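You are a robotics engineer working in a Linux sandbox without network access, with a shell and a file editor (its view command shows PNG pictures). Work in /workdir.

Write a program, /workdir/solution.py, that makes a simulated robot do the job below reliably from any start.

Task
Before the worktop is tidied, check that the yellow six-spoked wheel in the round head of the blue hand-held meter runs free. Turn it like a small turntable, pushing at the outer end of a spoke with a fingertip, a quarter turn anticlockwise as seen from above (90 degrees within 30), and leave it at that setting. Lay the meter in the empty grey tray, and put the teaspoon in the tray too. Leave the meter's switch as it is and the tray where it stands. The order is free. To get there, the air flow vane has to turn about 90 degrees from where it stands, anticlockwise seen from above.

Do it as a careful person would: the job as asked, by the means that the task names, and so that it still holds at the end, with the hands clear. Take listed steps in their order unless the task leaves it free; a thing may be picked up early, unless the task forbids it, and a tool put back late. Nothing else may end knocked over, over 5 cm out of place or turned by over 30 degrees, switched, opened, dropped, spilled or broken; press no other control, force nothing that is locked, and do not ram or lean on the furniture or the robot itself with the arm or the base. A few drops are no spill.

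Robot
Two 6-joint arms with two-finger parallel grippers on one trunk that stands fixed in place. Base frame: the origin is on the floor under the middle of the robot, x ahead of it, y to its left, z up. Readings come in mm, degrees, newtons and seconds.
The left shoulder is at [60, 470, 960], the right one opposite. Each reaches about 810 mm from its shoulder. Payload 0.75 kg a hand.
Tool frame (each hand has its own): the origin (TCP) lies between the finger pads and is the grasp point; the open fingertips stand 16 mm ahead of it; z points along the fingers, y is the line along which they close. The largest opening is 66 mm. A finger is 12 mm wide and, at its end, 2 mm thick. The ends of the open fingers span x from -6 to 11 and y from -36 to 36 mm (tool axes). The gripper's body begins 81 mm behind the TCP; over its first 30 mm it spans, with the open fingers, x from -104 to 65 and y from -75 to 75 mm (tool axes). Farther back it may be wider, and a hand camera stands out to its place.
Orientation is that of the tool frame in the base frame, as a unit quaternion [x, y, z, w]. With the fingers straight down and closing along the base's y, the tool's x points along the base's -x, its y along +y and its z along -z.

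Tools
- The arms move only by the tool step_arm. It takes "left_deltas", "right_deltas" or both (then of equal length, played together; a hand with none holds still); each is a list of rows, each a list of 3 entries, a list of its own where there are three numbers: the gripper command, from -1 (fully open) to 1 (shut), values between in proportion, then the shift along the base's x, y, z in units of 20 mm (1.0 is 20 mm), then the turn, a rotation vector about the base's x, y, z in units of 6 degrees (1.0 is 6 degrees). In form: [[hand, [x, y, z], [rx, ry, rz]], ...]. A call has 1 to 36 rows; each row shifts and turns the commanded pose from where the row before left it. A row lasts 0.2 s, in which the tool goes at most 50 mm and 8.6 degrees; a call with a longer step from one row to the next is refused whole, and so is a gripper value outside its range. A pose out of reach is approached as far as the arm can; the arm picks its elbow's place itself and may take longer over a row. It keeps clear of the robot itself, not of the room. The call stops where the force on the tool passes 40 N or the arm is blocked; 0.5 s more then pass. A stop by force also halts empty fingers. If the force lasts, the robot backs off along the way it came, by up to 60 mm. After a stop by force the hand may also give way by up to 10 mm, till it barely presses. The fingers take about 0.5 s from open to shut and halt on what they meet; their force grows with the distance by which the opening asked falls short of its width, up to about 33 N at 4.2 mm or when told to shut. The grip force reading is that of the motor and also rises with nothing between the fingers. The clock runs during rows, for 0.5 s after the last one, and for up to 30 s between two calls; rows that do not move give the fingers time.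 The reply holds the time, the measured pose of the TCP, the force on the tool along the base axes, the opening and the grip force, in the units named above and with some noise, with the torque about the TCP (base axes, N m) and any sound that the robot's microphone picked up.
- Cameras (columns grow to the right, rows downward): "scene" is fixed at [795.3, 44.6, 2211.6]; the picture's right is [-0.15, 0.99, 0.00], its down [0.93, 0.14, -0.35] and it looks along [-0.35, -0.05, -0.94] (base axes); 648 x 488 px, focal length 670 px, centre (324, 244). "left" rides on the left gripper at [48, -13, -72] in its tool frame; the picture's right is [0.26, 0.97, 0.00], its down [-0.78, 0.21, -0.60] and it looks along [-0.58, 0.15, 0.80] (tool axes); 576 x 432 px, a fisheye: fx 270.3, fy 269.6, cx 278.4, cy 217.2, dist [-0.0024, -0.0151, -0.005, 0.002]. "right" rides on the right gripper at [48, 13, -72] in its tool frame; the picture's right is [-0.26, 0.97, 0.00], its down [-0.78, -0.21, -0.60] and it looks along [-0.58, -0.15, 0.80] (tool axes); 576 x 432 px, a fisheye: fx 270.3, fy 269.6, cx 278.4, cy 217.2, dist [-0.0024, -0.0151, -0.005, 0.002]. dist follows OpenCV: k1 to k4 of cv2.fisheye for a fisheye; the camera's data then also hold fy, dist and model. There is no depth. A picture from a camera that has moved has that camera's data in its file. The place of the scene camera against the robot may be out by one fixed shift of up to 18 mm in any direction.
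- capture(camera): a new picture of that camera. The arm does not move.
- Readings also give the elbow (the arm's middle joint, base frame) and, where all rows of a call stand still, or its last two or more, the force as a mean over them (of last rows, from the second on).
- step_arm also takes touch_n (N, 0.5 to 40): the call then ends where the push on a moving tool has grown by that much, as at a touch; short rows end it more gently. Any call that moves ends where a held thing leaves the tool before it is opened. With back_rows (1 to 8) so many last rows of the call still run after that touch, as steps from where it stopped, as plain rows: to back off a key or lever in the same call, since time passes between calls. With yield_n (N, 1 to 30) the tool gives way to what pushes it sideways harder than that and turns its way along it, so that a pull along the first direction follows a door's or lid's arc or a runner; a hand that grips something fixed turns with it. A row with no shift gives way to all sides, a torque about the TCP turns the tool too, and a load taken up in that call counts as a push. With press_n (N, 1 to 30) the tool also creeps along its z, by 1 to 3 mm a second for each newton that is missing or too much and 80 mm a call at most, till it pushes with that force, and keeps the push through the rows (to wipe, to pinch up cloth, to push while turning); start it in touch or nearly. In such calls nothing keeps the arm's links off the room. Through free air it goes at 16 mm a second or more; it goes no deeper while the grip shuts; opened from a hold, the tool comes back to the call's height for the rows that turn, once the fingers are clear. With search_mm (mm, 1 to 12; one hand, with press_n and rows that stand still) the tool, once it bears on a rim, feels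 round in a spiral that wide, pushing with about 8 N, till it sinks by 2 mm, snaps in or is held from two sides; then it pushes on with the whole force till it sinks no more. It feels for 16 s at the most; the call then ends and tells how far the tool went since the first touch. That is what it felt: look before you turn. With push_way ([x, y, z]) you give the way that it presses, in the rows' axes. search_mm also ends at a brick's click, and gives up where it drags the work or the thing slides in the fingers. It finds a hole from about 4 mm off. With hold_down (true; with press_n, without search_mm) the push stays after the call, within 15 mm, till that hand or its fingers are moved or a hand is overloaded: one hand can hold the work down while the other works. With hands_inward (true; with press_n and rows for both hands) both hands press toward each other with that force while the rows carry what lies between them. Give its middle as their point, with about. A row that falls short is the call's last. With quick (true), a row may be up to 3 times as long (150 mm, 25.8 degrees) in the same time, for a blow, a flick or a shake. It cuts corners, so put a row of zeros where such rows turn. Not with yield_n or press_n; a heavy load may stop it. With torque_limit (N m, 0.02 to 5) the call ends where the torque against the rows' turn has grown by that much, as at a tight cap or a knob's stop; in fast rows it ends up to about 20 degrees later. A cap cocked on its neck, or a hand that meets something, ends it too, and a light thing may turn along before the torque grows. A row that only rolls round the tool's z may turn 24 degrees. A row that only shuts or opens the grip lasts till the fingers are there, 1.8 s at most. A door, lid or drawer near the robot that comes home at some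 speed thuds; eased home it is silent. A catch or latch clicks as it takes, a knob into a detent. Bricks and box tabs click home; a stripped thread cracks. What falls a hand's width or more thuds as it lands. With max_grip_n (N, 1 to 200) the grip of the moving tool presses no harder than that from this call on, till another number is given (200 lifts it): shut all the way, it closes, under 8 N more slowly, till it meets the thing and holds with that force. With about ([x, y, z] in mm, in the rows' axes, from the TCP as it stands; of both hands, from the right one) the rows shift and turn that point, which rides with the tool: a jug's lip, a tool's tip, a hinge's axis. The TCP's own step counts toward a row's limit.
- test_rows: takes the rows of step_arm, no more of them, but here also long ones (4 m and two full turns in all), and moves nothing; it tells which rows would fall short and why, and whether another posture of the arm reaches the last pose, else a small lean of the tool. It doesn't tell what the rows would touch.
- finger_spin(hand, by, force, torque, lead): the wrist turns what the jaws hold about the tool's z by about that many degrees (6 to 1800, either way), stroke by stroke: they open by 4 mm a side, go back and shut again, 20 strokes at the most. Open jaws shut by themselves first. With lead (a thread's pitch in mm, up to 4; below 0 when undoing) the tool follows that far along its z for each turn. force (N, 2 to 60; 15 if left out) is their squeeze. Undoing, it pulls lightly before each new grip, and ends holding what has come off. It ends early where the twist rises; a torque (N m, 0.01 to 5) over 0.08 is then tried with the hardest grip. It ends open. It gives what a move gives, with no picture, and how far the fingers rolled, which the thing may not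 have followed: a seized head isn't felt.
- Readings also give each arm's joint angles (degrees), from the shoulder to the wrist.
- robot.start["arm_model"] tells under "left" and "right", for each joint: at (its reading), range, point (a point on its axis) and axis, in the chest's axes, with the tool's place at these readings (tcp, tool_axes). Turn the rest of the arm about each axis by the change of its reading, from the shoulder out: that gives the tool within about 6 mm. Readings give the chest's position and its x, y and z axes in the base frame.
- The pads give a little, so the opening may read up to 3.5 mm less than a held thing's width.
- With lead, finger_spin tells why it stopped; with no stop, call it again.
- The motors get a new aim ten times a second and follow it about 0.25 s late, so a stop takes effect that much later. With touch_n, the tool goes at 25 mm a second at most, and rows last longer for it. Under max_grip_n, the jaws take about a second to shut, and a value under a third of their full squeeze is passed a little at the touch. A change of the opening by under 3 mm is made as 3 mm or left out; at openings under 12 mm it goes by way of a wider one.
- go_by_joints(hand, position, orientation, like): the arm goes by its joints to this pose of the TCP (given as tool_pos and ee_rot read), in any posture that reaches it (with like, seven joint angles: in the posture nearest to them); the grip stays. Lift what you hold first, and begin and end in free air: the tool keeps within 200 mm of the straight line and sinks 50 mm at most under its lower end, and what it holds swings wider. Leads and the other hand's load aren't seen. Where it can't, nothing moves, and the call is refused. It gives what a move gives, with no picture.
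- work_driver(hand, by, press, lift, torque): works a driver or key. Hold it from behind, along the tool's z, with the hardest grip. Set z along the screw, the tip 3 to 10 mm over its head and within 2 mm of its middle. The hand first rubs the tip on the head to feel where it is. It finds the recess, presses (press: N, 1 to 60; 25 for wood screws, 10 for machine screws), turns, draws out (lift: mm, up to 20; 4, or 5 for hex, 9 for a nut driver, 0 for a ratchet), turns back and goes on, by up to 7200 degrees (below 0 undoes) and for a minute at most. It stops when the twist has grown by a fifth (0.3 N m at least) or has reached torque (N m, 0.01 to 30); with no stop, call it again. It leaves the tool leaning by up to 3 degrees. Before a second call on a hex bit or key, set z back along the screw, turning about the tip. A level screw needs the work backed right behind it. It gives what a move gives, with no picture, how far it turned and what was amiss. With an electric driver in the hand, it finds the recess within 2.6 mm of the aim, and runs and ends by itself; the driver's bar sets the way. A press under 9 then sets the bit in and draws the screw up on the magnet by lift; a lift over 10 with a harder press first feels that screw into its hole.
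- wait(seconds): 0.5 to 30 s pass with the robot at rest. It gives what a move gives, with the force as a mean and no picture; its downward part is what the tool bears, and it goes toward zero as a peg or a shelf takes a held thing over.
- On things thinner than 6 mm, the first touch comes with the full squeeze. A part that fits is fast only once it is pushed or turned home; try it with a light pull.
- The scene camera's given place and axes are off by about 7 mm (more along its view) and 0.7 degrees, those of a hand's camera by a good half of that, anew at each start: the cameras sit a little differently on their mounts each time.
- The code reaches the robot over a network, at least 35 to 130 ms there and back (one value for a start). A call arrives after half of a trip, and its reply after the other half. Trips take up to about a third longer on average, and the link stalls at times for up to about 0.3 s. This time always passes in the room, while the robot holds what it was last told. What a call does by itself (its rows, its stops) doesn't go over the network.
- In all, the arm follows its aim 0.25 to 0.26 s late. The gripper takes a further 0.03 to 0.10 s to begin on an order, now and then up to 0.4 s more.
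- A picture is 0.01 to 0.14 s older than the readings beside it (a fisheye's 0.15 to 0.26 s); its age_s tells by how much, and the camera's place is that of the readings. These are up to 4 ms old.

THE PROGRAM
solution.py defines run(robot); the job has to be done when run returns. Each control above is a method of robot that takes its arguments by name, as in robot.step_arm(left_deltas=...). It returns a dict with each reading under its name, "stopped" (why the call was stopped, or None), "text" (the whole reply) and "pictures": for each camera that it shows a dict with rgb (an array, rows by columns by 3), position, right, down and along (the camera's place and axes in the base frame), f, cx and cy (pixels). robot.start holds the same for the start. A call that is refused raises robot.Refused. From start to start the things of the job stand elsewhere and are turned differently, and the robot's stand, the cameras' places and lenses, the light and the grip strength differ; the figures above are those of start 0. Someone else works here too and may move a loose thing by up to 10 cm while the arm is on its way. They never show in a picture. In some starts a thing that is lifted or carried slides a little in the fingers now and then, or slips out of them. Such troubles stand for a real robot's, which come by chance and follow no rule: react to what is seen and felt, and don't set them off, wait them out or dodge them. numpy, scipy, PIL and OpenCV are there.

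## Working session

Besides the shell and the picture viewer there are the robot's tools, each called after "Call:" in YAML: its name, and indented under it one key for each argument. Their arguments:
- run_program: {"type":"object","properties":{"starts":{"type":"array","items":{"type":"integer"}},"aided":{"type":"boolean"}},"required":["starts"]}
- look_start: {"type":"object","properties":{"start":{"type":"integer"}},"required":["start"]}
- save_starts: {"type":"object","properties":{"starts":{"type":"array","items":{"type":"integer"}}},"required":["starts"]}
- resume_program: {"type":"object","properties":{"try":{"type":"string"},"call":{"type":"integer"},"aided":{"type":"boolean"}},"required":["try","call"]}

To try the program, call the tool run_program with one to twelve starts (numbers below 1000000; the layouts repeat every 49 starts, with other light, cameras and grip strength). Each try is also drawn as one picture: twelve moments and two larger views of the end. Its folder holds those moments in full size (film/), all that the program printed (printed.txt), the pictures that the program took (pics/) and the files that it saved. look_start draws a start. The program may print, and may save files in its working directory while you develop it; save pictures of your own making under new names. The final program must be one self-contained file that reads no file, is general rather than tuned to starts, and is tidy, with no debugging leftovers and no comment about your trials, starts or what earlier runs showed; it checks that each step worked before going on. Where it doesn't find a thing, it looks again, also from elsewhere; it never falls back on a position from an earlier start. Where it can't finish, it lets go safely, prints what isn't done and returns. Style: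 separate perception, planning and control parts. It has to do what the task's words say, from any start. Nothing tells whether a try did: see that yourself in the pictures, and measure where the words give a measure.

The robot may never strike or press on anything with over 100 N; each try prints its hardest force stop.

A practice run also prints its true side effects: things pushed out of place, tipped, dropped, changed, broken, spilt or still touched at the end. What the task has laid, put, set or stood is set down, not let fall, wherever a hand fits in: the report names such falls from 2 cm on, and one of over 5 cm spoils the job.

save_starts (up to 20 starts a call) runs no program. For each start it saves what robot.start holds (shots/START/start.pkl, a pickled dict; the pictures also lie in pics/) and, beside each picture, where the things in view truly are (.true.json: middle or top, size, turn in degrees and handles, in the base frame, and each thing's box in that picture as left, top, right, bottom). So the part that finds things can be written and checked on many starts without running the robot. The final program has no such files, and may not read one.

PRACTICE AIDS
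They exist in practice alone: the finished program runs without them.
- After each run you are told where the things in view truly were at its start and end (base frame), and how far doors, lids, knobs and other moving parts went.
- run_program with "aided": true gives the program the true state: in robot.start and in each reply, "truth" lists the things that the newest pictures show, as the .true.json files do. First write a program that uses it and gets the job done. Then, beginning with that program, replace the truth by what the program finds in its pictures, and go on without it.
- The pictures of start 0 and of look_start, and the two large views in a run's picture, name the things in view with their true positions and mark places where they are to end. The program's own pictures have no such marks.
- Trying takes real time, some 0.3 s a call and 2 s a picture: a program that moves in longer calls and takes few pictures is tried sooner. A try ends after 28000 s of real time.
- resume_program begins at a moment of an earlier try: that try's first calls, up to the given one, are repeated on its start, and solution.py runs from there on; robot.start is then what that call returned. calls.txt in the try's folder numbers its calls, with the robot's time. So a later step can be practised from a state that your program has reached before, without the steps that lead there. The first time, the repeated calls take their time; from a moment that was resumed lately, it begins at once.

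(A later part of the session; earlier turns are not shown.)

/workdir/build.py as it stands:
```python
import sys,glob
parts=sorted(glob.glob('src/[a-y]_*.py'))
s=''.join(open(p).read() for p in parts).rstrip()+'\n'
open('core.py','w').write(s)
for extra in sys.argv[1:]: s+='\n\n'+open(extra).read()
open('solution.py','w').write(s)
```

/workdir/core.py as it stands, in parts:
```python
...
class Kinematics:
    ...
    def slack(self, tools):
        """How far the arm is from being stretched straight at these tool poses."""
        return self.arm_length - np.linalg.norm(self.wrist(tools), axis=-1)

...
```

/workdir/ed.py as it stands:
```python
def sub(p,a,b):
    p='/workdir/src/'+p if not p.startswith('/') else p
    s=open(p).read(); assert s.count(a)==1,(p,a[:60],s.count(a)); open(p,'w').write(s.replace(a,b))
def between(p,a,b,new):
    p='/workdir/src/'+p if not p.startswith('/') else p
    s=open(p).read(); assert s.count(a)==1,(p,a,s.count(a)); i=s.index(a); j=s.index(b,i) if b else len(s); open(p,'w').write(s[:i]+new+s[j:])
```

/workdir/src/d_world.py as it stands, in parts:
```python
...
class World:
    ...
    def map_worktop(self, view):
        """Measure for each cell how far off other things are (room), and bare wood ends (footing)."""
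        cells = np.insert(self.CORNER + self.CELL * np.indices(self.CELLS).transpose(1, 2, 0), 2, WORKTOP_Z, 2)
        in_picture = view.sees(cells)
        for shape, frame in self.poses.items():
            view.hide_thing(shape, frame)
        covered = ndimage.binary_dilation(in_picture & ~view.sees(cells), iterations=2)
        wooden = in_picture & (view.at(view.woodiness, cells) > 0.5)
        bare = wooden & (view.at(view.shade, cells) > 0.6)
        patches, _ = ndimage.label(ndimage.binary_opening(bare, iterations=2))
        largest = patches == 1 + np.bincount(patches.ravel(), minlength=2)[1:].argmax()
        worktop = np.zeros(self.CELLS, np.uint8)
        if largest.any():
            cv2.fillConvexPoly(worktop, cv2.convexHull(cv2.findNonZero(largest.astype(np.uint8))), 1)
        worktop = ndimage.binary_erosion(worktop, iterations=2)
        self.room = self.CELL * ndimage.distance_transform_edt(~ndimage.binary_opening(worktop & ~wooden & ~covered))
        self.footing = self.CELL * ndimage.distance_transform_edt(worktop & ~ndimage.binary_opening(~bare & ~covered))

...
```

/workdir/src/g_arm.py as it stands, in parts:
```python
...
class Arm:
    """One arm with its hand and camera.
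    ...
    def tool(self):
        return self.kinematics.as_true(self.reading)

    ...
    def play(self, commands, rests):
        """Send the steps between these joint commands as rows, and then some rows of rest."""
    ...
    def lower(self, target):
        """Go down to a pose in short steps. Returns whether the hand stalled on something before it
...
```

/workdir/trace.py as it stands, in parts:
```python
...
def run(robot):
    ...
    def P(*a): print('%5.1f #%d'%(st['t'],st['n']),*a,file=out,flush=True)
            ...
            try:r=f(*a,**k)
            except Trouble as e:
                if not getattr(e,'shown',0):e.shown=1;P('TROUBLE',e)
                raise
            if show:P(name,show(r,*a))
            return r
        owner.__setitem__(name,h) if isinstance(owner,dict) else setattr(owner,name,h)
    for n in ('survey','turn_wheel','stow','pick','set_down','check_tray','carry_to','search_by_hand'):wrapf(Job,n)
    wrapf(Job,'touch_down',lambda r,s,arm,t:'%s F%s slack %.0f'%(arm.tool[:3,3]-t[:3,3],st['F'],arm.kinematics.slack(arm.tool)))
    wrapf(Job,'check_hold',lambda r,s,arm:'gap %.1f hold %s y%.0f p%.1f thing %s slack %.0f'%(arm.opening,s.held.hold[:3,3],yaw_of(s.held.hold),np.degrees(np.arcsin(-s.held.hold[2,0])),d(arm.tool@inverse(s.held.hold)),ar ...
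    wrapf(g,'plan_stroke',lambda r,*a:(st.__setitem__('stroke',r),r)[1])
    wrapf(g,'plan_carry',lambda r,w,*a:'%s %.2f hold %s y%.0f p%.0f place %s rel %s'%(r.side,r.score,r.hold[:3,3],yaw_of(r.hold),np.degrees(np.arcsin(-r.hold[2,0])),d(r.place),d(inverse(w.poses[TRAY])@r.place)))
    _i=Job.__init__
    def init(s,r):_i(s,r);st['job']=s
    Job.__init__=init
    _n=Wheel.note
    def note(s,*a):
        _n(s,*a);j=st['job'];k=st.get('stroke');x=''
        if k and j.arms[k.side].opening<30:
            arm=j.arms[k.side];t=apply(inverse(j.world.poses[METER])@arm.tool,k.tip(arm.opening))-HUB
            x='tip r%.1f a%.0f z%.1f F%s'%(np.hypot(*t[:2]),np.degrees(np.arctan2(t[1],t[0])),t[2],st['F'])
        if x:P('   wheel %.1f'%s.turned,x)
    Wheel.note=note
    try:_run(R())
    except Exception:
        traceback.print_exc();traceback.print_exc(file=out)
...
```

View /workdir/view/a.png

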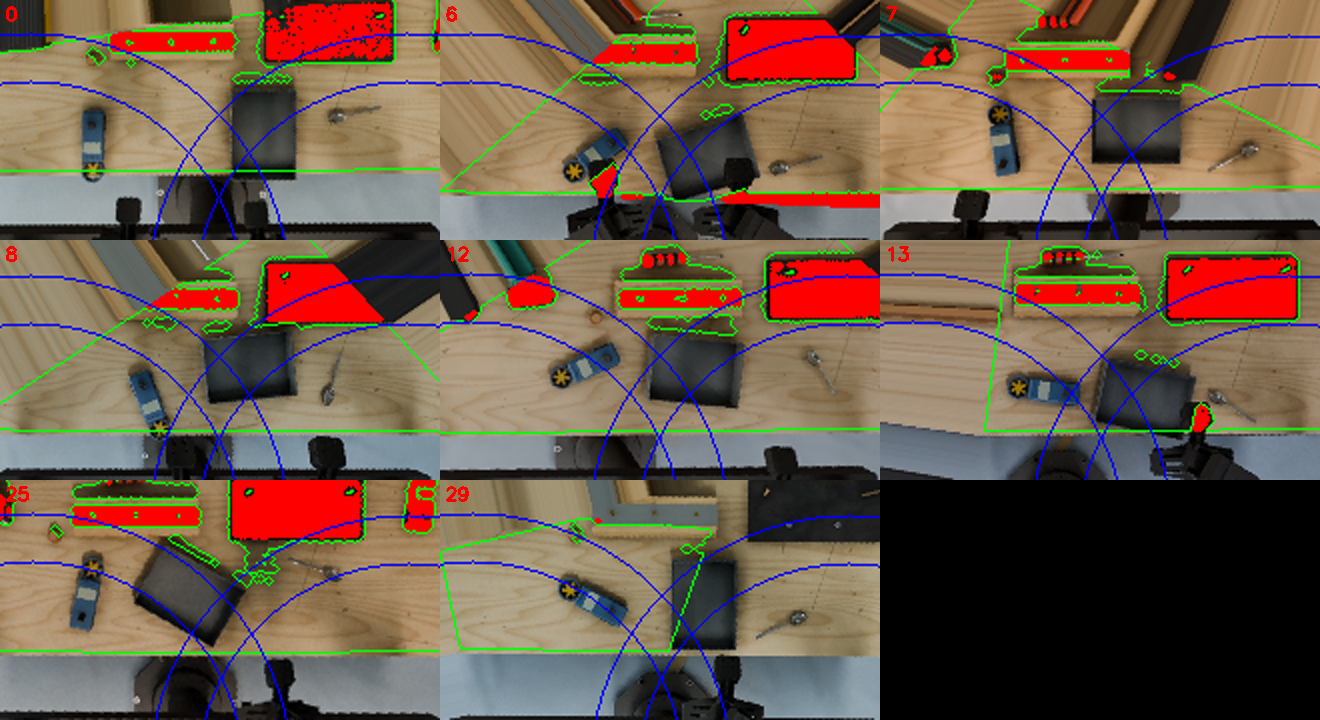

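```bash
cd /workdir && python - <<'E'
from ed import *
sub('d_world.py','''        patches, _ = ndimage.label(ndimage.binary_opening(bare, iterations=2))
        largest = patches == 1 + np.bincount(patches.ravel(), minlength=2)[1:].argmax()
''','''        wide = ndimage.binary_opening(bare, iterations=2)
        patches, _ = ndimage.label(wide | covered)
        largest = wide & (patches == 1 + np.bincount(patches[wide], minlength=2)[1:].argmax())
''')
sub('/workdir/trace.py',"'%s F%s slack %.0f'%(arm.tool[:3,3]-t[:3,3],st['F'],arm.kinematics.slack(arm.tool)))","'%s F%s slack %.0f'%(arm.tool[:3,3]-t[:3,3],st['F'],arm.kinematics.slack(arm.tool)))\n    _l=Arm.lower\n    def lower(s,t):\n        st['zs']=[s.tool[2,3]-t[2,3]];st['low']=(s,t);r=_l(s,t);st['low']=None;P('  lower',r,np.array(st['zs']));return r\n    Arm.lower=lower\n    _p=Arm.play\n    def play(s,*a):\n        _p(s,*a)\n        if st.get('low'):st['zs'].append(s.tool[2,3]-st['low'][1][2,3])\n    Arm.play=play")
E
python build.py trace.py
cat > tr.sh <<'E'
#!/bin/bash
# usage: tr.sh run_start [from] [to] : condensed trace
grep -v " search \|survey$\|carry_to \|   wheel " runs/$1/trace.txt | sed -n "${2:-1},${3:-999}p" | sed 's/np.float64//g; s/ measure//; s/  */ /g' | cut -c1-170
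E
cat > ev.sh <<'E'
#!/bin/bash
# key events of runs
for r in runs/$1_start*; do echo "== $r"; grep -h "plan_\|TROUBLE\|STOP\|touch_down\|SOUND\|NONE\|Error\|search_by" $r/trace.txt | grep -v "measure tray 6 " | sed 's/np.float64//g; s/  */ /g; s/\(\.[0-9]\)[0-9]*/\1/g' | cut -c1-${2:-150}; done
E
chmod +x tr.sh ev.sh
```

```text
(no output)
```

Call:
run_program:
  starts: [0,1,6,8,12,25]
  aided: true

```text
start 0: the program ran to its end; ended at 356 s after 227 calls; force stops 0; side effects: none; picture: runs/014_start0/film.png
truly, at the start (base frame, mm): air flow vane middle [376.0, 311.0, 925.0], turned to -0.0 degrees (shut 0.0, open 360.0); air flow meter middle [437.0, 310.0, 929.0], turned 89.0 degrees; door kit tray top [468.0, -114.0, 918.0], turned 180.0 degrees; teaspoon middle [515.0, -346.0, 922.0], turned 102.0 degrees; door kit tray middle [468.0, -114.0, 935.0], turned 180.0 degrees; air flow meter switch middle [497.0, 308.0, 956.0], turned to -0.0 degrees (shut 0.0, open 50.0); oak knob middle [655.0, 310.0, 929.0], turned -90.0 degrees; first wood screw middle [700.0, 210.0, 973.0], slid to -0.0 (shut 0.0, open 20.0); second wood screw middle [700.0, 110.0, 973.0], slid to -0.0 (shut 0.0, open 20.0); fixing rail middle [700.0, 110.0, 938.0], turned -90.0 degrees
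truly, at the end (base frame, mm): air flow vane middle [538.0, -116.0, 929.0], turned to 84.1 degrees (shut 0.0, open 360.0); air flow meter middle [477.0, -112.0, 933.0], turned -94.0 degrees; door kit tray top [469.0, -118.0, 918.0], turned 179.0 degrees; teaspoon middle [462.0, -164.0, 926.0], turned 176.0 degrees
truly, parts that move: air flow vane turns from 0 (shut) to 360 (open) degrees: -0 at the start, -0 to 85 on the way, 84.1 at the end; air flow meter switch turns from 0 (shut) to 50 (open) degrees: -0 at the start, -0 to -0 on the way, -0 at the end; first wood screw slides from 0 (shut) to 20 (open) mm: -0 at the start, -0 to -0 on the way, -0 at the end; second wood screw slides from 0 (shut) to 20 (open) mm: -0 at the start, -0 to -0 on the way, -0 at the end; driver battery release key turns from 0 (shut) to 14 (open) degrees: -0 at the start, -0 to -0 on the way, -0 at the end; third wood screw slides from 0 (shut) to 20 (open) mm: 20.5 at the start, 20.5 to 20.5 on the way, 20.5 at the end; cordless driver trigger slides from 0 (shut) to 7 (open) mm: -0 at the start, -0 to -0 on the way, -0 at the end; driver chuck turns from 0 (shut) to 360 (open) degrees: -0 at the start, -0 to -0 on the way, -0 at the end
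Trouble: stopped in row 7 (right hand): the held thing left the tool; the commanded pose is now the measured one.
Trouble: the tray is not where it seemed to be.
Trouble: the tray is not where it seemed to be.
t 356 calls 227 wheel 83.8

start 1: the program ran to its end; ended at 197 s after 127 calls; force stops 0; side effects: none; picture: runs/014_start1/film.png
truly, at the start (base frame, mm): air flow vane middle [493.0, 223.0, 925.0], turned to -0.0 degrees (shut 0.0, open 360.0); air flow meter middle [494.0, 284.0, 929.0], turned 179.0 degrees; door kit tray top [393.0, 61.0, 918.0], turned -12.0 degrees; teaspoon middle [389.0, -128.0, 922.0], turned 109.0 degrees; air flow meter switch middle [494.0, 344.0, 956.0], turned to -0.0 degrees (shut 0.0, open 50.0); door kit tray middle [393.0, 61.0, 935.0], turned -12.0 degrees; oak knob middle [555.0, 360.0, 929.0], turned -90.0 degrees; first wood screw middle [600.0, 260.0, 973.0], slid to -0.0 (shut 0.0, open 20.0); driver battery release key middle [611.0, 464.0, 951.0], turned to -0.0 degrees (shut 0.0, open 14.0); battery pack middle [608.0, 521.0, 951.0], turned -85.0 degrees; second wood screw middle [600.0, 160.0, 973.0], slid to -0.0 (shut 0.0, open 20.0); fixing rail middle [600.0, 160.0, 938.0], turned -90.0 degrees; first panel cam middle [585.0, -170.0, 933.0], turned to 0.0 degrees (shut 0.0, open 180.0); third wood screw middle [600.0, 60.0, 953.0], slid to 20.5 (shut 0.0, open 20.0); first standing dowel middle [660.0, -110.0, 946.0], slid to 0.0 (shut 0.0, open 11.0); cordless driver trigger middle [724.0, 499.0, 951.0], slid to -0.0 (shut 0.0, open 7.0)
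truly, at the end (base frame, mm): air flow vane middle [336.0, 96.0, 929.0], turned to 87.7 degrees (shut 0.0, open 360.0); air flow meter middle [396.0, 83.0, 933.0], turned 78.0 degrees; door kit tray top [391.0, 57.0, 918.0], turned -11.0 degrees; teaspoon middle [384.0, 34.0, 926.0], turned -12.0 degrees; moisture meter switch middle [597.0, -525.0, 956.0], turned to -0.0 degrees (shut 0.0, open 50.0); oak knob middle [555.0, 360.0, 929.0], turned -90.0 degrees; moisture meter middle [638.0, -531.0, 929.0], turned -98.0 degrees
truly, parts that move: air flow vane turns from 0 (shut) to 360 (open) degrees: -0 at the start, -0 to 87.7 on the way, 87.7 at the end; air flow meter switch turns from 0 (shut) to 50 (open) degrees: -0 at the start, -0 to -0 on the way, -0 at the end; first wood screw slides from 0 (shut) to 20 (open) mm: -0 at the start, -0 to -0 on the way, -0 at the end; driver battery release key turns from 0 (shut) to 14 (open) degrees: -0 at the start, -0 to -0 on the way, -0 at the end; second wood screw slides from 0 (shut) to 20 (open) mm: -0 at the start, -0 to -0 on the way, -0 at the end; first panel cam turns from 0 (shut) to 180 (open) degrees: 0 at the start, 0 to 0 on the way, 0 at the end; third wood screw slides from 0 (shut) to 20 (open) mm: 20.5 at the start, 20.5 to 20.5 on the way, 20.5 at the end; first standing dowel slides from 0 (shut) to 11 (open) mm: 0 at the start, 0 to 0 on the way, 0 at the end
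t 197 calls 127 wheel 87.3

start 6: the program ran to its end; ended at 346 s after 243 calls; force stops 0; side effects: none; picture: runs/014_start6/film.png
truly, at the start (base frame, mm): air flow vane middle [369.0, 209.0, 925.0], turned to -0.0 degrees (shut 0.0, open 360.0); air flow meter middle [405.0, 159.0, 929.0], turned 36.0 degrees; door kit tray top [398.0, -118.0, 918.0], turned 106.0 degrees; teaspoon middle [385.0, -345.0, 922.0], turned 106.0 degrees; door kit tray middle [398.0, -118.0, 935.0], turned 106.0 degrees; air flow meter switch middle [441.0, 111.0, 956.0], turned to -0.0 degrees (shut 0.0, open 50.0); second wood screw middle [650.0, 60.0, 973.0], slid to -0.0 (shut 0.0, open 20.0); first wood screw middle [650.0, 160.0, 973.0], slid to -0.0 (shut 0.0, open 20.0); oak knob middle [605.0, 260.0, 929.0], turned -90.0 degrees; fixing rail middle [650.0, 60.0, 938.0], turned -90.0 degrees; third wood screw middle [650.0, -40.0, 953.0], slid to 20.5 (shut 0.0, open 20.0); first panel cam middle [635.0, -270.0, 933.0], turned to 0.0 degrees (shut 0.0, open 180.0)
truly, at the end (base frame, mm): air flow vane middle [352.0, -75.0, 929.0], turned to 91.1 degrees (shut 0.0, open 360.0); air flow meter middle [369.0, -134.0, 933.0], turned 17.0 degrees; door kit tray top [387.0, -119.0, 918.0], turned 109.0 degrees; teaspoon middle [423.0, -108.0, 926.0], turned -72.0 degrees; air flow meter switch middle [386.0, -192.0, 960.0], turned to -0.0 degrees (shut 0.0, open 50.0); moisture meter switch middle [647.0, -626.0, 956.0], turned to -0.0 degrees (shut 0.0, open 50.0)
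truly, parts that move: air flow vane turns from 0 (shut) to 360 (open) degrees: -0 at the start, -0 to 93.2 on the way, 91.1 at the end; air flow meter switch turns from 0 (shut) to 50 (open) degrees: -0 at the start, -0 to -0 on the way, -0 at the end; second wood screw slides from 0 (shut) to 20 (open) mm: -0 at the start, -0 to -0 on the way, -0 at the end; first wood screw slides from 0 (shut) to 20 (open) mm: -0 at the start, -0 to -0 on the way, -0 at the end; third wood screw slides from 0 (shut) to 20 (open) mm: 20.5 at the start, 20.5 to 20.5 on the way, 20.5 at the end; first panel cam turns from 0 (shut) to 180 (open) degrees: 0 at the start, 0 to 0 on the way, 0 at the end; moisture meter switch turns from 0 (shut) to 50 (open) degrees: -0 at the start, -0 to -0 on the way, -0 at the end; driver battery release key turns from 0 (shut) to 14 (open) degrees: -0 at the start, -0 to -0 on the way, -0 at the end
Trouble: the hand met something too soon.
Trouble: the hand met something too soon.
t 346 calls 243 wheel 90.8

start 8: the program ran to its end; ended at 306 s after 192 calls; force stops 0; side effects: none; picture: runs/014_start8/film.png
truly, at the start (base frame, mm): air flow vane middle [328.0, 148.0, 925.0], turned to -0.0 degrees (shut 0.0, open 360.0); air flow meter middle [385.0, 170.0, 929.0], turned 111.0 degrees; door kit tray top [484.0, -71.0, 918.0], turned 96.0 degrees; teaspoon middle [453.0, -291.0, 922.0], turned 162.0 degrees; air flow meter switch middle [441.0, 192.0, 956.0], turned to -0.0 degrees (shut 0.0, open 50.0); door kit tray middle [484.0, -71.0, 935.0], turned 96.0 degrees; second wood screw middle [650.0, 110.0, 973.0], slid to -0.0 (shut 0.0, open 20.0); fixing rail middle [650.0, 110.0, 938.0], turned -90.0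 degrees; third wood screw middle [650.0, 10.0, 953.0], slid to 20.5 (shut 0.0, open 20.0); first panel cam middle [635.0, -220.0, 933.0], turned to 0.0 degrees (shut 0.0, open 180.0); oak knob middle [605.0, 310.0, 929.0], turned -90.0 degrees
truly, at the end (base frame, mm): air flow vane middle [329.0, 146.0, 925.0], turned to 90.1 degrees (shut 0.0, open 360.0); air flow meter middle [386.0, 169.0, 929.0], turned 112.0 degrees; door kit tray top [491.0, -69.0, 918.0], turned 96.0 degrees; teaspoon middle [456.0, -65.0, 926.0], turned 95.0 degrees; cabinet leg middle [630.0, 630.0, 955.0], turned -90.0 degrees
truly, parts that move: air flow vane turns from 0 (shut) to 360 (open) degrees: -0 at the start, -0 to 90.6 on the way, 90.1 at the end; air flow meter switch turns from 0 (shut) to 50 (open) degrees: -0 at the start, -0 to -0 on the way, -0 at the end; second wood screw slides from 0 (shut) to 20 (open) mm: -0 at the start, -0 to -0 on the way, -0 at the end; third wood screw slides from 0 (shut) to 20 (open) mm: 20.5 at the start, 20.5 to 20.5 on the way, 20.5 at the end; first panel cam turns from 0 (shut) to 180 (open) degrees: 0 at the start, 0 to 0 on the way, 0 at the end; driver battery release key turns from 0 (shut) to 14 (open) degrees: -0 at the start, -0 to -0 on the way, -0 at the end; first standing dowel slides from 0 (shut) to 11 (open) mm: 0 at the start, 0 to 0 on the way, 0 at the end; first wood screw slides from 0 (shut) to 20 (open) mm: -0 at the start, -0 to -0 on the way, -0 at the end
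Trouble: the meter was lost from sight.
Trouble: the meter was lost from sight.
Trouble: the meter was lost from sight.
Trouble: the meter was lost from sight.
Trouble: the meter was lost from sight.
Trouble: the hand met something too soon.
Trouble: the teaspoon was lost from sight.
Not done: the meter is not in the tray.
t 306 calls 192 wheel 90.1

start 12: the program ran to its end; ended at 967 s after 558 calls; force stops 0; side effects: kit tray was pushed out of place; picture: runs/014_start12/film.png
truly, at the start (base frame, mm): air flow vane middle [458.0, 246.0, 925.0], turned to -0.0 degrees (shut 0.0, open 360.0); air flow meter middle [483.0, 190.0, 929.0], turned 24.0 degrees; door kit tray top [473.0, -78.0, 918.0], turned -96.0 degrees; teaspoon middle [461.0, -405.0, 922.0], turned 34.0 degrees; door kit tray middle [473.0, -78.0, 935.0], turned -96.0 degrees; air flow meter switch middle [508.0, 135.0, 956.0], turned to -0.0 degrees (shut 0.0, open 50.0); second wood screw middle [650.0, -40.0, 973.0], slid to -0.0 (shut 0.0, open 20.0); screw carton middle [650.0, 600.0, 942.0], turned -82.0 degrees; fixing rail middle [650.0, -40.0, 938.0], turned -90.0 degrees; cabinet leg middle [630.0, 480.0, 955.0], turned -90.0 degrees
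truly, at the end (base frame, mm): air flow vane middle [472.0, -282.0, 925.0], turned to 92.5 degrees (shut 0.0, open 360.0); air flow meter middle [480.0, -343.0, 929.0], turned 7.0 degrees; door kit tray top [489.0, -27.0, 918.0], turned -100.0 degrees; teaspoon middle [456.0, -404.0, 939.0], turned 33.0 degrees; air flow meter switch middle [488.0, -403.0, 956.0], turned to -0.0 degrees (shut 0.0, open 50.0); cabinet leg middle [630.0, 480.0, 955.0], turned -90.0 degrees; second panel cam middle [635.0, -490.0, 933.0], turned to 0.0 degrees (shut 0.0, open 180.0); screw carton middle [650.0, 600.0, 942.0], turned -82.0 degrees
truly, parts that move: air flow vane turns from 0 (shut) to 360 (open) degrees: -0 at the start, -2.1 to 92.5 on the way, 92.5 at the end; air flow meter switch turns from 0 (shut) to 50 (open) degrees: -0 at the start, -0 to -0 on the way, -0 at the end; second wood screw slides from 0 (shut) to 20 (open) mm: -0 at the start, -0 to -0 on the way, -0 at the end; second panel cam turns from 0 (shut) to 180 (open) degrees: 0 at the start, 0 to 0 on the way, 0 at the end; driver battery release key turns from 0 (shut) to 14 (open) degrees: -0 at the start, -0 to -0 on the way, -0 at the end; driver chuck turns from 0 (shut) to 360 (open) degrees: -0 at the start, -0 to -0 on the way, -0 at the end; first wood screw slides from 0 (shut) to 20 (open) mm: -0 at the start, -0 to -0 on the way, -0 at the end; cordless driver trigger slides from 0 (shut) to 7 (open) mm: -0 at the start, -0 to -0 on the way, -0 at the end
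Trouble: stopped in row 7 (left hand): the held thing left the tool; the commanded pose is now the measured one.
Trouble: stopped in row 7 (right hand): the held thing left the tool; the commanded pose is now the measured one.
Trouble: the hand met something too soon.
Trouble: the hand met something too soon.
Trouble: stopped in row 9 (right hand): the held thing left the tool; the commanded pose is now the measured one.
Trouble: the hand met something too soon.
Trouble: the teaspoon is nowhere to be seen.
Trouble: the teaspoon is nowhere to be seen.
Trouble: the teaspoon is nowhere to be seen.
Trouble: the teaspoon is nowhere to be seen.
Not done: the meter is not in the tray.
Not done: the teaspoon is not in the tray.
t 967 calls 558 wheel 90.3

start 25: the program ran to its end; ended at 566 s after 361 calls; force stops 0; side effects: none; picture: runs/014_start25/film.png
truly, at the start (base frame, mm): air flow vane middle [574.0, 316.0, 925.0], turned to -0.0 degrees (shut 0.0, open 360.0); air flow meter middle [514.0, 328.0, 929.0], turned -102.0 degrees; door kit tray top [509.0, 83.0, 918.0], turned -120.0 degrees; teaspoon middle [577.0, -228.0, 922.0], turned -112.0 degrees; door kit tray middle [509.0, 83.0, 935.0], turned -120.0 degrees; first panel cam middle [685.0, -120.0, 933.0], turned to 0.0 degrees (shut 0.0, open 180.0); cabinet leg middle [680.0, 730.0, 955.0], turned -90.0 degrees
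truly, at the end (base frame, mm): air flow vane middle [512.0, -4.0, 929.0], turned to 93.0 degrees (shut 0.0, open 360.0); air flow meter middle [532.0, 53.0, 933.0], turned 161.0 degrees; door kit tray top [506.0, 74.0, 918.0], turned -118.0 degrees; teaspoon middle [577.0, -228.0, 922.0], turned -112.0 degrees
truly, parts that move: air flow vane turns from 0 (shut) to 360 (open) degrees: -0 at the start, -0 to 93 on the way, 93 at the end; first panel cam turns from 0 (shut) to 180 (open) degrees: 0 at the start, 0 to 0 on the way, 0 at the end; air flow meter switch turns from 0 (shut) to 50 (open) degrees: -0 at the start, -0 to -0 on the way, -0 at the end; first wood screw slides from 0 (shut) to 20 (open) mm: -0 at the start, -0 to -0 on the way, -0 at the end; driver battery release key turns from 0 (shut) to 14 (open) degrees: -0 at the start, -0 to -0 on the way, -0 at the end; cordless driver trigger slides from 0 (shut) to 7 (open) mm: -0 at the start, -0 to -0 on the way, -0 at the end; driver chuck turns from 0 (shut) to 360 (open) degrees: -0 at the start, -0 to -0 on the way, -0 at the end; second wood screw slides from 0 (shut) to 20 (open) mm: -0 at the start, -0 to -0 on the way, -0 at the end
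Trouble: the hand met something too soon.
Trouble: the hand met something too soon.
Trouble: the hand met something too soon.
Trouble: stopped in row 10 (left hand): the held thing left the tool; the commanded pose is now the measured one.
Trouble: the teaspoon was lost from sight.
Trouble: the teaspoon was lost from sight.
Trouble: the teaspoon was lost from sight.
Trouble: the teaspoon was lost from sight.
Trouble: the teaspoon was lost from sight.
Not done: the teaspoon is not in the tray.
t 566 calls 361 wheel 93.2
```

```bash
cd /workdir && ./ev.sh 014 135 | grep -v "plan_stroke" | head -120
```

```text
== runs/014_start0
 63.3 #44 plan_carry left 0.0 hold [-8.6 -0. 24.5] y0 p12 place [455. 100. 915.] y60 t0.0 rel [-10.1 208.1 0. ] y60 t0.0
102.6 #70 touch_down [-2. -0.1 2.4] F[-16.6 13.5 -1.5] slack 51
124.7 #81 plan_carry right 0.1 hold [-27.6 -0. 25.1] y180 p34 place [461.1 -90.2 918. ] y-0 t0.0 rel [ 4. -18. 3.] y180 t0.0
155.3 #100 measure meter 4 [18 0 0 4] 0.5 NONE TRUE [456. 103. 972.] 58 t4 w84.1
155.3 #100 measure meter 12 0.1 [2 0 6 0] 0.2 NONE TRUE [456. 103. 972.] 58 t4 w84.1
158.5 #102 measure meter 4 [16 0 0 2] 0.4 NONE TRUE [ 470. -105. 995.] -3 t3 w84.1
158.5 #102 measure meter 12 0.1 [ 5 0 10 2] 0.2 NONE TRUE [ 470. -105. 995.] -3 t3 w84.1
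160.2 #104 measure meter 4 [16 0 0 0] 0.3 NONE TRUE [ 473. -109. 982.] -4 t2 w84.1
160.2 #104 measure meter 12 0.1 [7 0 4 4] 0.1 NONE TRUE [ 473. -109. 982.] -4 t2 w84.1
174.5 #115 touch_down [1.9 0.5 6.6] F[-2.5 -7.5 2.5] slack 123
174.5 #116 measure meter 4 [17 0 0 2] 0.3 NONE TRUE [ 477. -109. 933.] -4 t0 w84.1
174.5 #116 measure meter 12 0.1 [0 0 0 0] 0.0 NONE TRUE [ 477. -109. 933.] -4 t0 w84.1
194.0 #126 plan_carry right 0.2 hold [-11. -0. 16.] y180 p-0 place [ 468.8 -158.1 918. ] y180 t0.0 rel [ 0. -48. 3.] y180 t0.0
216.4 #143 touch_down [-1.3 1.2 -0.8] F[-11. -2.8 5.1] slack 118
220.9 #146 STOP stopped in row 7 (right hand): the held thing left the tool; the commanded pose is now the measured one F [9.3 2.4 4.8]
220.9 #146 TROUBLE stopped in row 7 (right hand): the held thing left the tool; the commanded pose is now the measured one
233.6 #152 plan_carry right 0.3 hold [-11. -0. 16.] y180 p-0 place [ 468.4 -158.3 918. ] y180 t0.0 rel [ 0. 48. 3.] y-0 t0.0
257.4 #171 touch_down [ 0.1 -0.6 0.4] F[-7.4 -1.5 7.1] slack 121
278.4 #188 touch_down [ 0.3 -0.9 1.1] F[-5.6 -4.4 2.6] slack 64
294.5 #197 search teaspoon 0.2 NONE TRUE [ 462. -164. 926.] 176 t18
300.8 #199 plan_carry right 0.8 hold [-12. -0. 23.] y0 p-0 place [ 267.9 -633.3 918. ] y2 t0.0 rel [ -0. -24. 3.] y-0 t0.0
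308.0 #201 measure tray 30 0.1 [12 0 0 2] 0.2 NONE TRUE [ 469. -118. 935.] 179 t0
308.0 #201 search tray 0.1 NONE TRUE [ 469. -118. 935.] 179 t0
310.1 #203 measure tray 30 0.0 [0 1 0 3] 0.0 NONE TRUE [ 469. -118. 935.] 179 t0
310.1 #203 search tray 0.1 NONE TRUE [ 469. -118. 935.] 179 t0
310.1 #203 TROUBLE the tray is not where it seemed to be
312.5 #205 search teaspoon 0.2 NONE TRUE [ 462. -164. 926.] 176 t18
318.7 #207 plan_carry right 0.8 hold [-12. -0. 23.] y0 p-0 place [ 272.6 -631.8 918. ] y6 t0.0 rel [ -0. -24. 3.] y-0 t0.0
325.9 #209 measure tray 30 0.1 [0 0 2 1] 0.0 NONE TRUE [ 469. -118. 935.] 179 t0
325.9 #209 search tray 0.2 NONE TRUE [ 469. -118. 935.] 179 t0
328.0 #211 measure tray 30 0.0 [0 1 0 2] 0.0 NONE TRUE [ 469. -118. 935.] 179 t0
328.0 #211 search tray 0.1 NONE TRUE [ 469. -118. 935.] 179 t0
328.0 #211 TROUBLE the tray is not where it seemed to be
330.4 #213 search teaspoon 0.2 NONE TRUE [ 462. -164. 926.] 176 t18
341.8 #219 search teaspoon 0.2 NONE TRUE [ 462. -164. 926.] 176 t18
341.8 #219 search_by_hand teaspoon
347.6 #221 search teaspoon 0.3 NONE TRUE [ 462. -164. 926.] 176 t18
355.7 #227 search teaspoon 0.2 NONE TRUE [ 462. -164. 926.] 176 t18
== runs/014_start1
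 62.4 #44 plan_carry left 0.6 hold [-12. -0. 23.] y0 p-0 place [398.6 85.4 918. ] y168 t0.0 rel [ 0. -24. 3.] y0 t0.0
109.0 #74 touch_down [-1.4 0.9 2.5] F[-9.4 9.4 -5. ] slack 60
128.3 #85 plan_carry right 0.8 hold [-25.8 -0. 14.6] y0 p-27 place [385.2 26.6 918. ] y-13 t0.0 rel [ 0. 36. 3.] y180 t0.0
151.1 #100 touch_down [0.9 0.2 3.6] F[ 2.9 -1.3 9.2] slack 157
180.1 #118 touch_down [0.1 0.7 4.4] F[ -4.7 -12.7 0.7] slack 39
197.1 #127 search teaspoon 0.2 NONE TRUE [384. 34. 926.] -12 t13
== runs/014_start12
 65.5 #46 plan_carry left 0.0 hold [-12. -0. 23.] y0 p-0 place [380. 175. 915.] y-100 t0.0 rel [242.2 118.4 0. ] y176 t0.0
 90.4 #62 STOP stopped in row 7 (left hand): the held thing left the tool; the commanded pose is now the measured one F [-1.1 0. 1.6] g
 90.4 #62 TROUBLE stopped in row 7 (left hand): the held thing left the tool; the commanded pose is now the measured one
101.1 #67 plan_carry left 0.0 hold [-12. -0. 23.] y0 p-0 place [380. 175. 915.] y-100 t0.0 rel [236.9 121.4 0. ] y176 t0.0
148.3 #99 touch_down [ 0.4 0.4 -0.1] F[-1.6 1.7 5.9] slack 146
169.8 #110 plan_carry left 0.0 hold [-12. -0. 23.] y0 p-0 place [380. 150. 915.] y80 t0.0 rel [218.5 117.2 0. ] y-4 t0.0
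219.0 #140 touch_down [ 0.1 0.9 -0.2] F[-8.4 7.5 0.2] slack 122
238.9 #151 plan_carry right 0.1 hold [-27.6 -0. 25.1] y180 p34 place [ 380. -300. 915.] y80 t0.0 rel [231.4 -74.7 0. ] y176 t0.0
271.6 #167 STOP stopped in row 7 (right hand): the held thing left the tool; the commanded pose is now the measured one F [-2.2 -1.5 0.
271.6 #167 TROUBLE stopped in row 7 (right hand): the held thing left the tool; the commanded pose is now the measured one
284.8 #172 plan_carry left 0.1 hold [-32.8 -0. 21.6] y0 p-27 place [439.2 -69. 918. ] y-104 t0.0 rel [ 0. 18. 3.] y172 t0.0
325.8 #200 TROUBLE the hand met something too soon
349.1 #214 touch_down [-1. 1.2 4.4] F[-0.7 0.8 6.9] slack 41
368.2 #223 plan_carry left 0.0 hold [-12. -0. 23.] y0 p-0 place [380. 150. 915.] y80 t0.0 rel [218.1 118.5 0. ] y-5 t0.0
410.9 #253 touch_down [ 1. -0.6 2.7] F[-1.9 3. 7.4] slack 116
429.9 #264 plan_carry right 0.1 hold [-27.6 -0. 25.1] y180 p34 place [ 380. -325. 915.] y80 t0.0 rel [-255.6 72.3 0. ] y-4 t0.0
485.7 #296 touch_down [1.7 1.7 1. ] F[-3. -0.2 5.6] slack 298
485.7 #297 measure meter 4 [20 0 0 0] 0.2 NONE TRUE [ 390. -315. 929.] 75 t0 w92.5
485.7 #297 measure meter 12 0.1 [0 0 3 0] 0.1 NONE TRUE [ 390. -315. 929.] 75 t0 w92.5
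504.8 #307 plan_carry right 0.8 hold [-15.2 -0. 22.8] y0 p-12 place [496.2 -79. 918. ] y84 t0.0 rel [ -0. -24. 3.] y-0 t0.0
540.5 #330 TROUBLE the hand met something too soon
558.0 #342 touch_down [1.7 1.1 8. ] F[-4.1 -1.6 7.1] slack 224
573.3 #351 plan_carry right 0.8 hold [-15.2 -0. 22.8] y0 p-12 place [491.4 -80.8 918. ] y84 t0.0 rel [ 0. -24. 3.] y0 t0.0
604.5 #369 STOP stopped in row 9 (right hand): the held thing left the tool; the commanded pose is now the measured one F [11.2 6.9 6.9
604.5 #369 TROUBLE stopped in row 9 (right hand): the held thing left the tool; the commanded pose is now the measured one
614.2 #374 plan_carry right 0.9 hold [-14.4 -0. 17.5] y180 p12 place [438.3 -40.3 918. ] y81 t0.0 rel [ -0. -36. 3.] y180 t0.0
640.5 #394 touch_down [-0. -0.3 -9.3] F[-7. -0.9 9.3] slack 211
656.9 #406 TROUBLE the hand met something too soon
680.3 #423 touch_down [ 1.4 -0.2 -1. ] F[-7.6 -0.9 7.2] slack 205
691.1 #430 search teaspoon 0.1 NONE TRUE [ 456. -404. 939.] 33 t19
691.1 #430 search_by_hand teaspoon
696.8 #432 search teaspoon 0.1 NONE TRUE [ 456. -404. 939.] 33 t19
696.8 #432 search teaspoon 0.2 NONE TRUE [ 456. -404. 939.] 33 t19
705.4 #435 search teaspoon 0.2 NONE TRUE [ 456. -404. 939.] 33 t19
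708.7 #437 search teaspoon 0.2 NONE TRUE [ 456. -404. 939.] 33 t19
716.1 #440 search teaspoon 0.2 NONE TRUE [ 456. -404. 939.] 33 t19
722.4 #443 search teaspoon 0.2 NONE TRUE [ 456. -404. 939.] 33 t19
727.6 #446 search teaspoon 0.2 NONE TRUE [ 456. -404. 939.] 33 t19
734.3 #449 search teaspoon 0.2 NONE TRUE [ 456. -404. 939.] 33 t19
737.2 #451 search teaspoon 0.2 NONE TRUE [ 456. -404. 939.] 33 t19
744.3 #454 search teaspoon 0.2 NONE TRUE [ 456. -404. 939.] 33 t19
750.8 #457 search teaspoon 0.2 NONE TRUE [ 456. -404. 939.] 33 t19
756.7 #460 search teaspoon 0.3 NONE TRUE [ 456. -404. 939.] 33 t19
756.7 #460 TROUBLE the teaspoon is nowhere to be seen
759.5 #462 search teaspoon 0.1 NONE TRUE [ 456. -404. 939.] 33 t19
759.5 #462 search_by_hand teaspoon
765.2 #464 search teaspoon 0.2 NONE TRUE [ 456. -404. 939.] 33 t19
765.2 #464 search teaspoon 0.2 NONE TRUE [ 456. -404. 939.] 33 t19
773.7 #467 search teaspoon 0.2 NONE TRUE [ 456. -404. 939.] 33 t19
777.2 #469 search teaspoon 0.2 NONE TRUE [ 456. -404. 939.] 33 t19
784.6 #472 search teaspoon 0.2 NONE TRUE [ 456. -404. 939.] 33 t19
791.0 #475 search teaspoon 0.2 NONE TRUE [ 456. -404. 939.] 33 t19
796.2 #478 search teaspoon 0.2 NONE TRUE [ 456. -404. 939.] 33 t19
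803.0 #481 search teaspoon 0.2 NONE TRUE [ 456. -404. 939.] 33 t19
806.0 #483 search teaspoon 0.2 NONE TRUE [ 456. -404. 939.] 33 t19
813.3 #486 search teaspoon 0.3 NONE TRUE [ 456. -404. 939.] 33 t19
819.8 #489 search teaspoon 0.2 NONE TRUE [ 456. -404. 939.] 33 t19
825.8 #492 search teaspoon 0.3 NONE TRUE [ 456. -404. 939.] 33 t19
825.8 #492 TROUBLE the teaspoon is nowhere to be seen
828.8 #494 search teaspoon 0.1 NONE TRUE [ 456. -404. 939.] 33 t19
828.8 #494 search_by_hand teaspoon
834.6 #496 search teaspoon 0.2 NONE TRUE [ 456. -404. 939.] 33 t19
834.6 #496 search teaspoon 0.2 NONE TRUE [ 456. -404. 939.] 33 t19
843.1 #499 search teaspoon 0.2 NONE TRUE [ 456. -404. 939.] 33 t19
846.6 #501 search teaspoon 0.2 NONE TRUE [ 456. -404. 939.] 33 t19
854.0 #504 search teaspoon 0.2 NONE TRUE [ 456. -404. 939.] 33 t19
860.4 #507 search teaspoon 0.2 NONE TRUE [ 456. -404. 939.] 33 t19
865.7 #510 search teaspoon 0.2 NONE TRUE [ 456. -404. 939.] 33 t19
872.5 #513 search teaspoon 0.2 NONE TRUE [ 456. -404. 939.] 33 t19
875.3 #515 search teaspoon 0.2 NONE TRUE [ 456. -404. 939.] 33 t19
882.5 #518 search teaspoon 0.2 NONE TRUE [ 456. -404. 939.] 33 t19
889.1 #521 search teaspoon 0.2 NONE TRUE [ 456. -404. 939.] 33 t19
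895.1 #524 search teaspoon 0.3 NONE TRUE [ 456. -404. 939.] 33 t19
```

```bash
cd /workdir && ./tr.sh 014_start12 | awk '$1>=284 && $1<=327' | grep -v "measure meter 6\|measure meter 30" ; echo ....; ./tr.sh 014_start12 | awk '$1>=504 && $1<=541'| grep -v "meter 6\|meter 30"; echo; ./tr.sh 014_start6 | awk '$1>=60' | grep -v "meter 6\|meter 30" | sed -n 1,24p
```

```text
284.8 #172 meter 30 0.9 [40 77 46 25] 0.98 [397.9 148.9 914.9] y83 t0.5 spoke 3.0 TRUE [395. 149. 929.] 85 t0 w92.5
284.8 #172 plan_carry left 0.17 hold [-32.8 -0. 21.6] y0 p-27 place [439.2 -69. 918. ] y-104 t0.0 rel [ 0. 18. 3.] y172 t0.0
284.8 #172 check_tray left
290.7 #174 tray 30 0.74 [27 34 20 24] 0.93 [474.4 -83.4 913.9] y82 t1.2 TRUE [473. -78. 935.] -96 t0
290.7 #174 pick left meter 
294.2 #176 meter 30 0.88 [40 75 35 19] 0.97 [396.9 147.3 914.7] y83 t0.9 spoke 2.8 TRUE [395. 149. 929.] 85 t0 w92.5
297.9 #179 meter 6 [40 68 29 14] 0.98 [396.7 149.1 914.2] y83 t0.2 spoke 2.5 TRUE [395. 149. 929.] 85 t0 w92.5
299.4 #181 meter 6 [40 63 30 14] 0.99 [396.4 148.8 915.2] y83 t0.1 spoke 2.5 TRUE [395. 149. 929.] 85 t0 w92.5
308.3 #188 lower False [34.1 27.6 23.1 18. 14.7 7. 3.4 -0.1]
310.3 #190 meter 4 [40 15 10 5] 0.99 [396.6 148.9 914.9] y83 t0.4 spoke 2.3 TRUE [395. 149. 929.] 85 t0 w92.5
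310.3 #190 check_hold gap 54.4 hold [-32.1 0.4 20.5] y0 p-27.2 thing [396.6 148.9 914.9] y83 t0.4 slack 38
312.6 #192 meter 4 [40 8 5 5] 0.83 [400. 146.8 962.4] y83 t6.9 TRUE [397. 148. 976.] 85 t7 w92.5
312.6 #192 check_hold gap 54.4 hold [-32.1 0.5 20.7] y0 p-26.7 thing [400. 146.8 962.4] y83 t6.9 slack 36
319.9 #194 meter 4 [40 17 11 4] 1.00 [462.1 -84.5 974.8] y-106 t17.3 spoke 2.0 TRUE [460. -81. 989.] -104 t17 w92.5
319.9 #194 check_hold gap 54.4 hold [-32.1 0.4 20.4] y0 p-27.3 thing [462.1 -84.5 974.8] y-106 t17.3 slack 6
319.9 #194 tray 6 [ 5 17 0 14] 0.88 [475.3 -83.4 910.8] y82 t1.5 TRUE [473. -78. 935.] -96 t0
321.6 #196 meter 4 [40 17 10 4] 0.99 [469.5 -80.9 983.2] y-98 t20.6 spoke 2.3 TRUE [467. -76. 994.] -94 t21 w92.5
321.6 #196 check_hold gap 54.4 hold [-32.1 0.4 20.4] y0 p-27.4 thing [469.5 -80.9 983.2] y-98 t20.6 slack 31
321.6 #196 tray 6 [ 5 16 3 15] 0.89 [471.9 -81.9 915.2] y82 t0.4 TRUE [473. -78. 935.] -96 t0
323.1 #198 meter 4 [40 17 10 4] 0.99 [467.2 -80. 985.6] y-98 t21.0 spoke 2.4 TRUE [464. -75. 996.] -95 t21 w92.5
323.1 #198 check_hold gap 54.4 hold [-32. 0.4 20.3] y0 p-27.4 thing [467.2 -80. 985.6] y-98 t21.0 slack 33
323.1 #198 tray 6 [ 4 16 2 15] 0.88 NONE TRUE [473. -78. 935.] -96 t0
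323.1 #198 set_down left 
325.8 #200 lower True [49.5 48.5 53.8]
325.8 #200 TROUBLE the hand met something too soon
....
504.8 #307 plan_carry right 0.82 hold [-15.2 -0. 22.8] y0 p-12 place [496.2 -79. 918. ] y84 t0.0 rel [ -0. -24. 3.] y-0 t0.0
504.8 #307 check_tray right
510.6 #309 tray 30 0.56 [ 8 38 24 17] 0.86 [473. -74.1 918.8] y86 t2.7 TRUE [473. -78. 935.] -96 t0
510.6 #309 pick right meter 
528.4 #320 lower False [35.4 27.8 23.3 17.4 11.1 5.4 0.9]
530.4 #322 meter 4 [35 46 25 10] 1.00 [ 389.7 -314.2 914.5] y78 t0.2 spoke 2.7 TRUE [ 391. -315. 929.] 75 t0 w92.5
530.4 #322 check_hold gap 54.4 hold [-15.4 -0.3 22.6] y-0 p-11.6 thing [ 389.7 -314.2 914.5] y78 t0.2 slack 230
532.7 #324 meter 4 [35 30 14 9] 0.77 [ 391.2 -314.4 969.9] y79 t1.4 spoke 0.9 TRUE [ 391. -315. 985.] 75 t0 w92.5
532.7 #324 check_hold gap 54.4 hold [-15.4 -0.2 22.7] y-1 p-11.3 thing [ 391.2 -314.4 969.9] y79 t1.4 slack 200
536.5 #326 meter 4 [35 46 25 10] 1.00 [509. -73.4 962.7] y86 t13.3 spoke 2.6 TRUE [506. -76. 976.] 83 t13 w92.5
536.5 #326 check_hold gap 54.4 hold [-15.3 -0.3 22.8] y-0 p-11.4 thing [509. -73.4 962.7] y86 t13.3 slack 37
536.5 #326 tray 6 [ 0 11 5 11] 0.84 [473.9 -79.1 912.2] y86 t0.7 TRUE [473. -78. 935.] -96 t0
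538.0 #328 meter 4 [35 46 25 10] 1.00 [501.7 -81. 959.2] y86 t9.4 spoke 2.5 TRUE [500. -83. 970.] 83 t9 w92.5
538.0 #328 check_hold gap 54.4 hold [-14.7 -0.3 24.9] y-0 p-9.0 thing [501.7 -81. 959.2] y86 t9.4 slack 38
538.0 #328 tray 6 [ 0 12 6 10] 0.85 [472.4 -79.8 914.9] y86 t0.2 TRUE [473. -78. 935.] -96 t0
538.0 #328 set_down right 
540.5 #330 lower True [26.7 29.4 35.3]
540.5 #330 TROUBLE the hand met something too soon

 63.8 #48 stow meter
 69.7 #50 plan_carry left 0.22 hold [11.6 0. 25.1] y0 p34 place [ 383.8 -120.3 918. ] y107 t0.0 rel [-4. 18. 3.] y-0 t0.0
 69.7 #50 check_tray left
 75.4 #52 tray 30 0.61 [44 2 20 24] 0.89 [ 389.7 -117.3 906.9] y100 t2.1 TRUE [ 398. -118. 935.] 106 t0
 75.4 #52 pick left meter 
 90.9 #65 lower False [32.5 28.8 22.7 16.6 11.5 5.9 2. ]
 92.9 #67 meter 4 [32 64 22 19] 0.85 [404. 159.6 915.3] y124 t0.1 spoke 1.2 TRUE [403. 157. 929.] 128 t0 w91.1
 92.9 #67 check_hold gap 54.5 hold [12.3 0.2 25.5] y-1 p33.9 thing [404. 159.6 915.3] y124 t0.1 slack 228
 95.1 #69 meter 4 [32 58 16 19] 0.78 [405.3 159.9 965.5] y124 t0.3 spoke 1.2 TRUE [404. 157. 979.] 129 t0 w91.1
 95.1 #69 check_hold gap 54.5 hold [12.3 0.2 25.5] y-1 p33.7 thing [405.3 159.9 965.5] y124 t0.3 slack 204
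 99.4 #71 meter 4 [40 62 14 16] 0.82 [ 379.6 -132.5 971.4] y99 t15.7 spoke 1.3 TRUE [ 372. -138. 987.] 105 t15 w91.1
 99.4 #71 check_hold gap 54.5 hold [12.2 0.1 25.5] y-1 p33.7 thing [ 379.6 -132.5 971.4] y99 t15.7 slack 33
 99.4 #71 tray 6 [0 1 0 5] 0.30 NONE TRUE [ 398. -118. 935.] 106 t0
100.8 #73 meter 4 [40 64 15 18] 0.85 [ 377.3 -130.6 959.7] y100 t15.7 spoke 1.2 TRUE [ 369. -136. 975.] 106 t15 w91.1
100.8 #73 check_hold gap 54.5 hold [12.2 0.2 25.5] y-1 p33.7 thing [ 377.3 -130.6 959.7] y100 t15.7 slack 38
100.8 #73 tray 6 [ 0 2 0 11] 0.52 NONE TRUE [ 398. -118. 935.] 106 t0
102.4 #75 meter 4 [40 62 15 13] 0.81 [ 384.3 -132. 970. ] y100 t16.6 spoke 1.3 TRUE [ 376. -136. 986.] 106 t16 w91.1
102.4 #75 check_hold gap 54.5 hold [12.2 0.1 25.5] y-1 p33.7 thing [ 384.3 -132. 970. ] y100 t16.6 slack 36
103.8 #77 meter 4 [40 63 15 16] 0.83 [ 377.9 -131.3 973.5] y100 t16.4 spoke 1.2 TRUE [ 370. -135. 989.] 106 t15 w91.1
103.8 #77 check_hold gap 54.5 hold [12.2 0.2 25.5] y-1 p33.7 thing [ 377.9 -131.3 973.5] y100 t16.4 slack 38
103.8 #77 tray 6 [0 1 0 4] 0.26 NONE TRUE [ 398. -118. 935.] 106 t0
103.8 #77 set_down left 
106.4 #79 lower True [39.3 40.9 48.3]
106.4 #79 TROUBLE the hand met something too soon
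```

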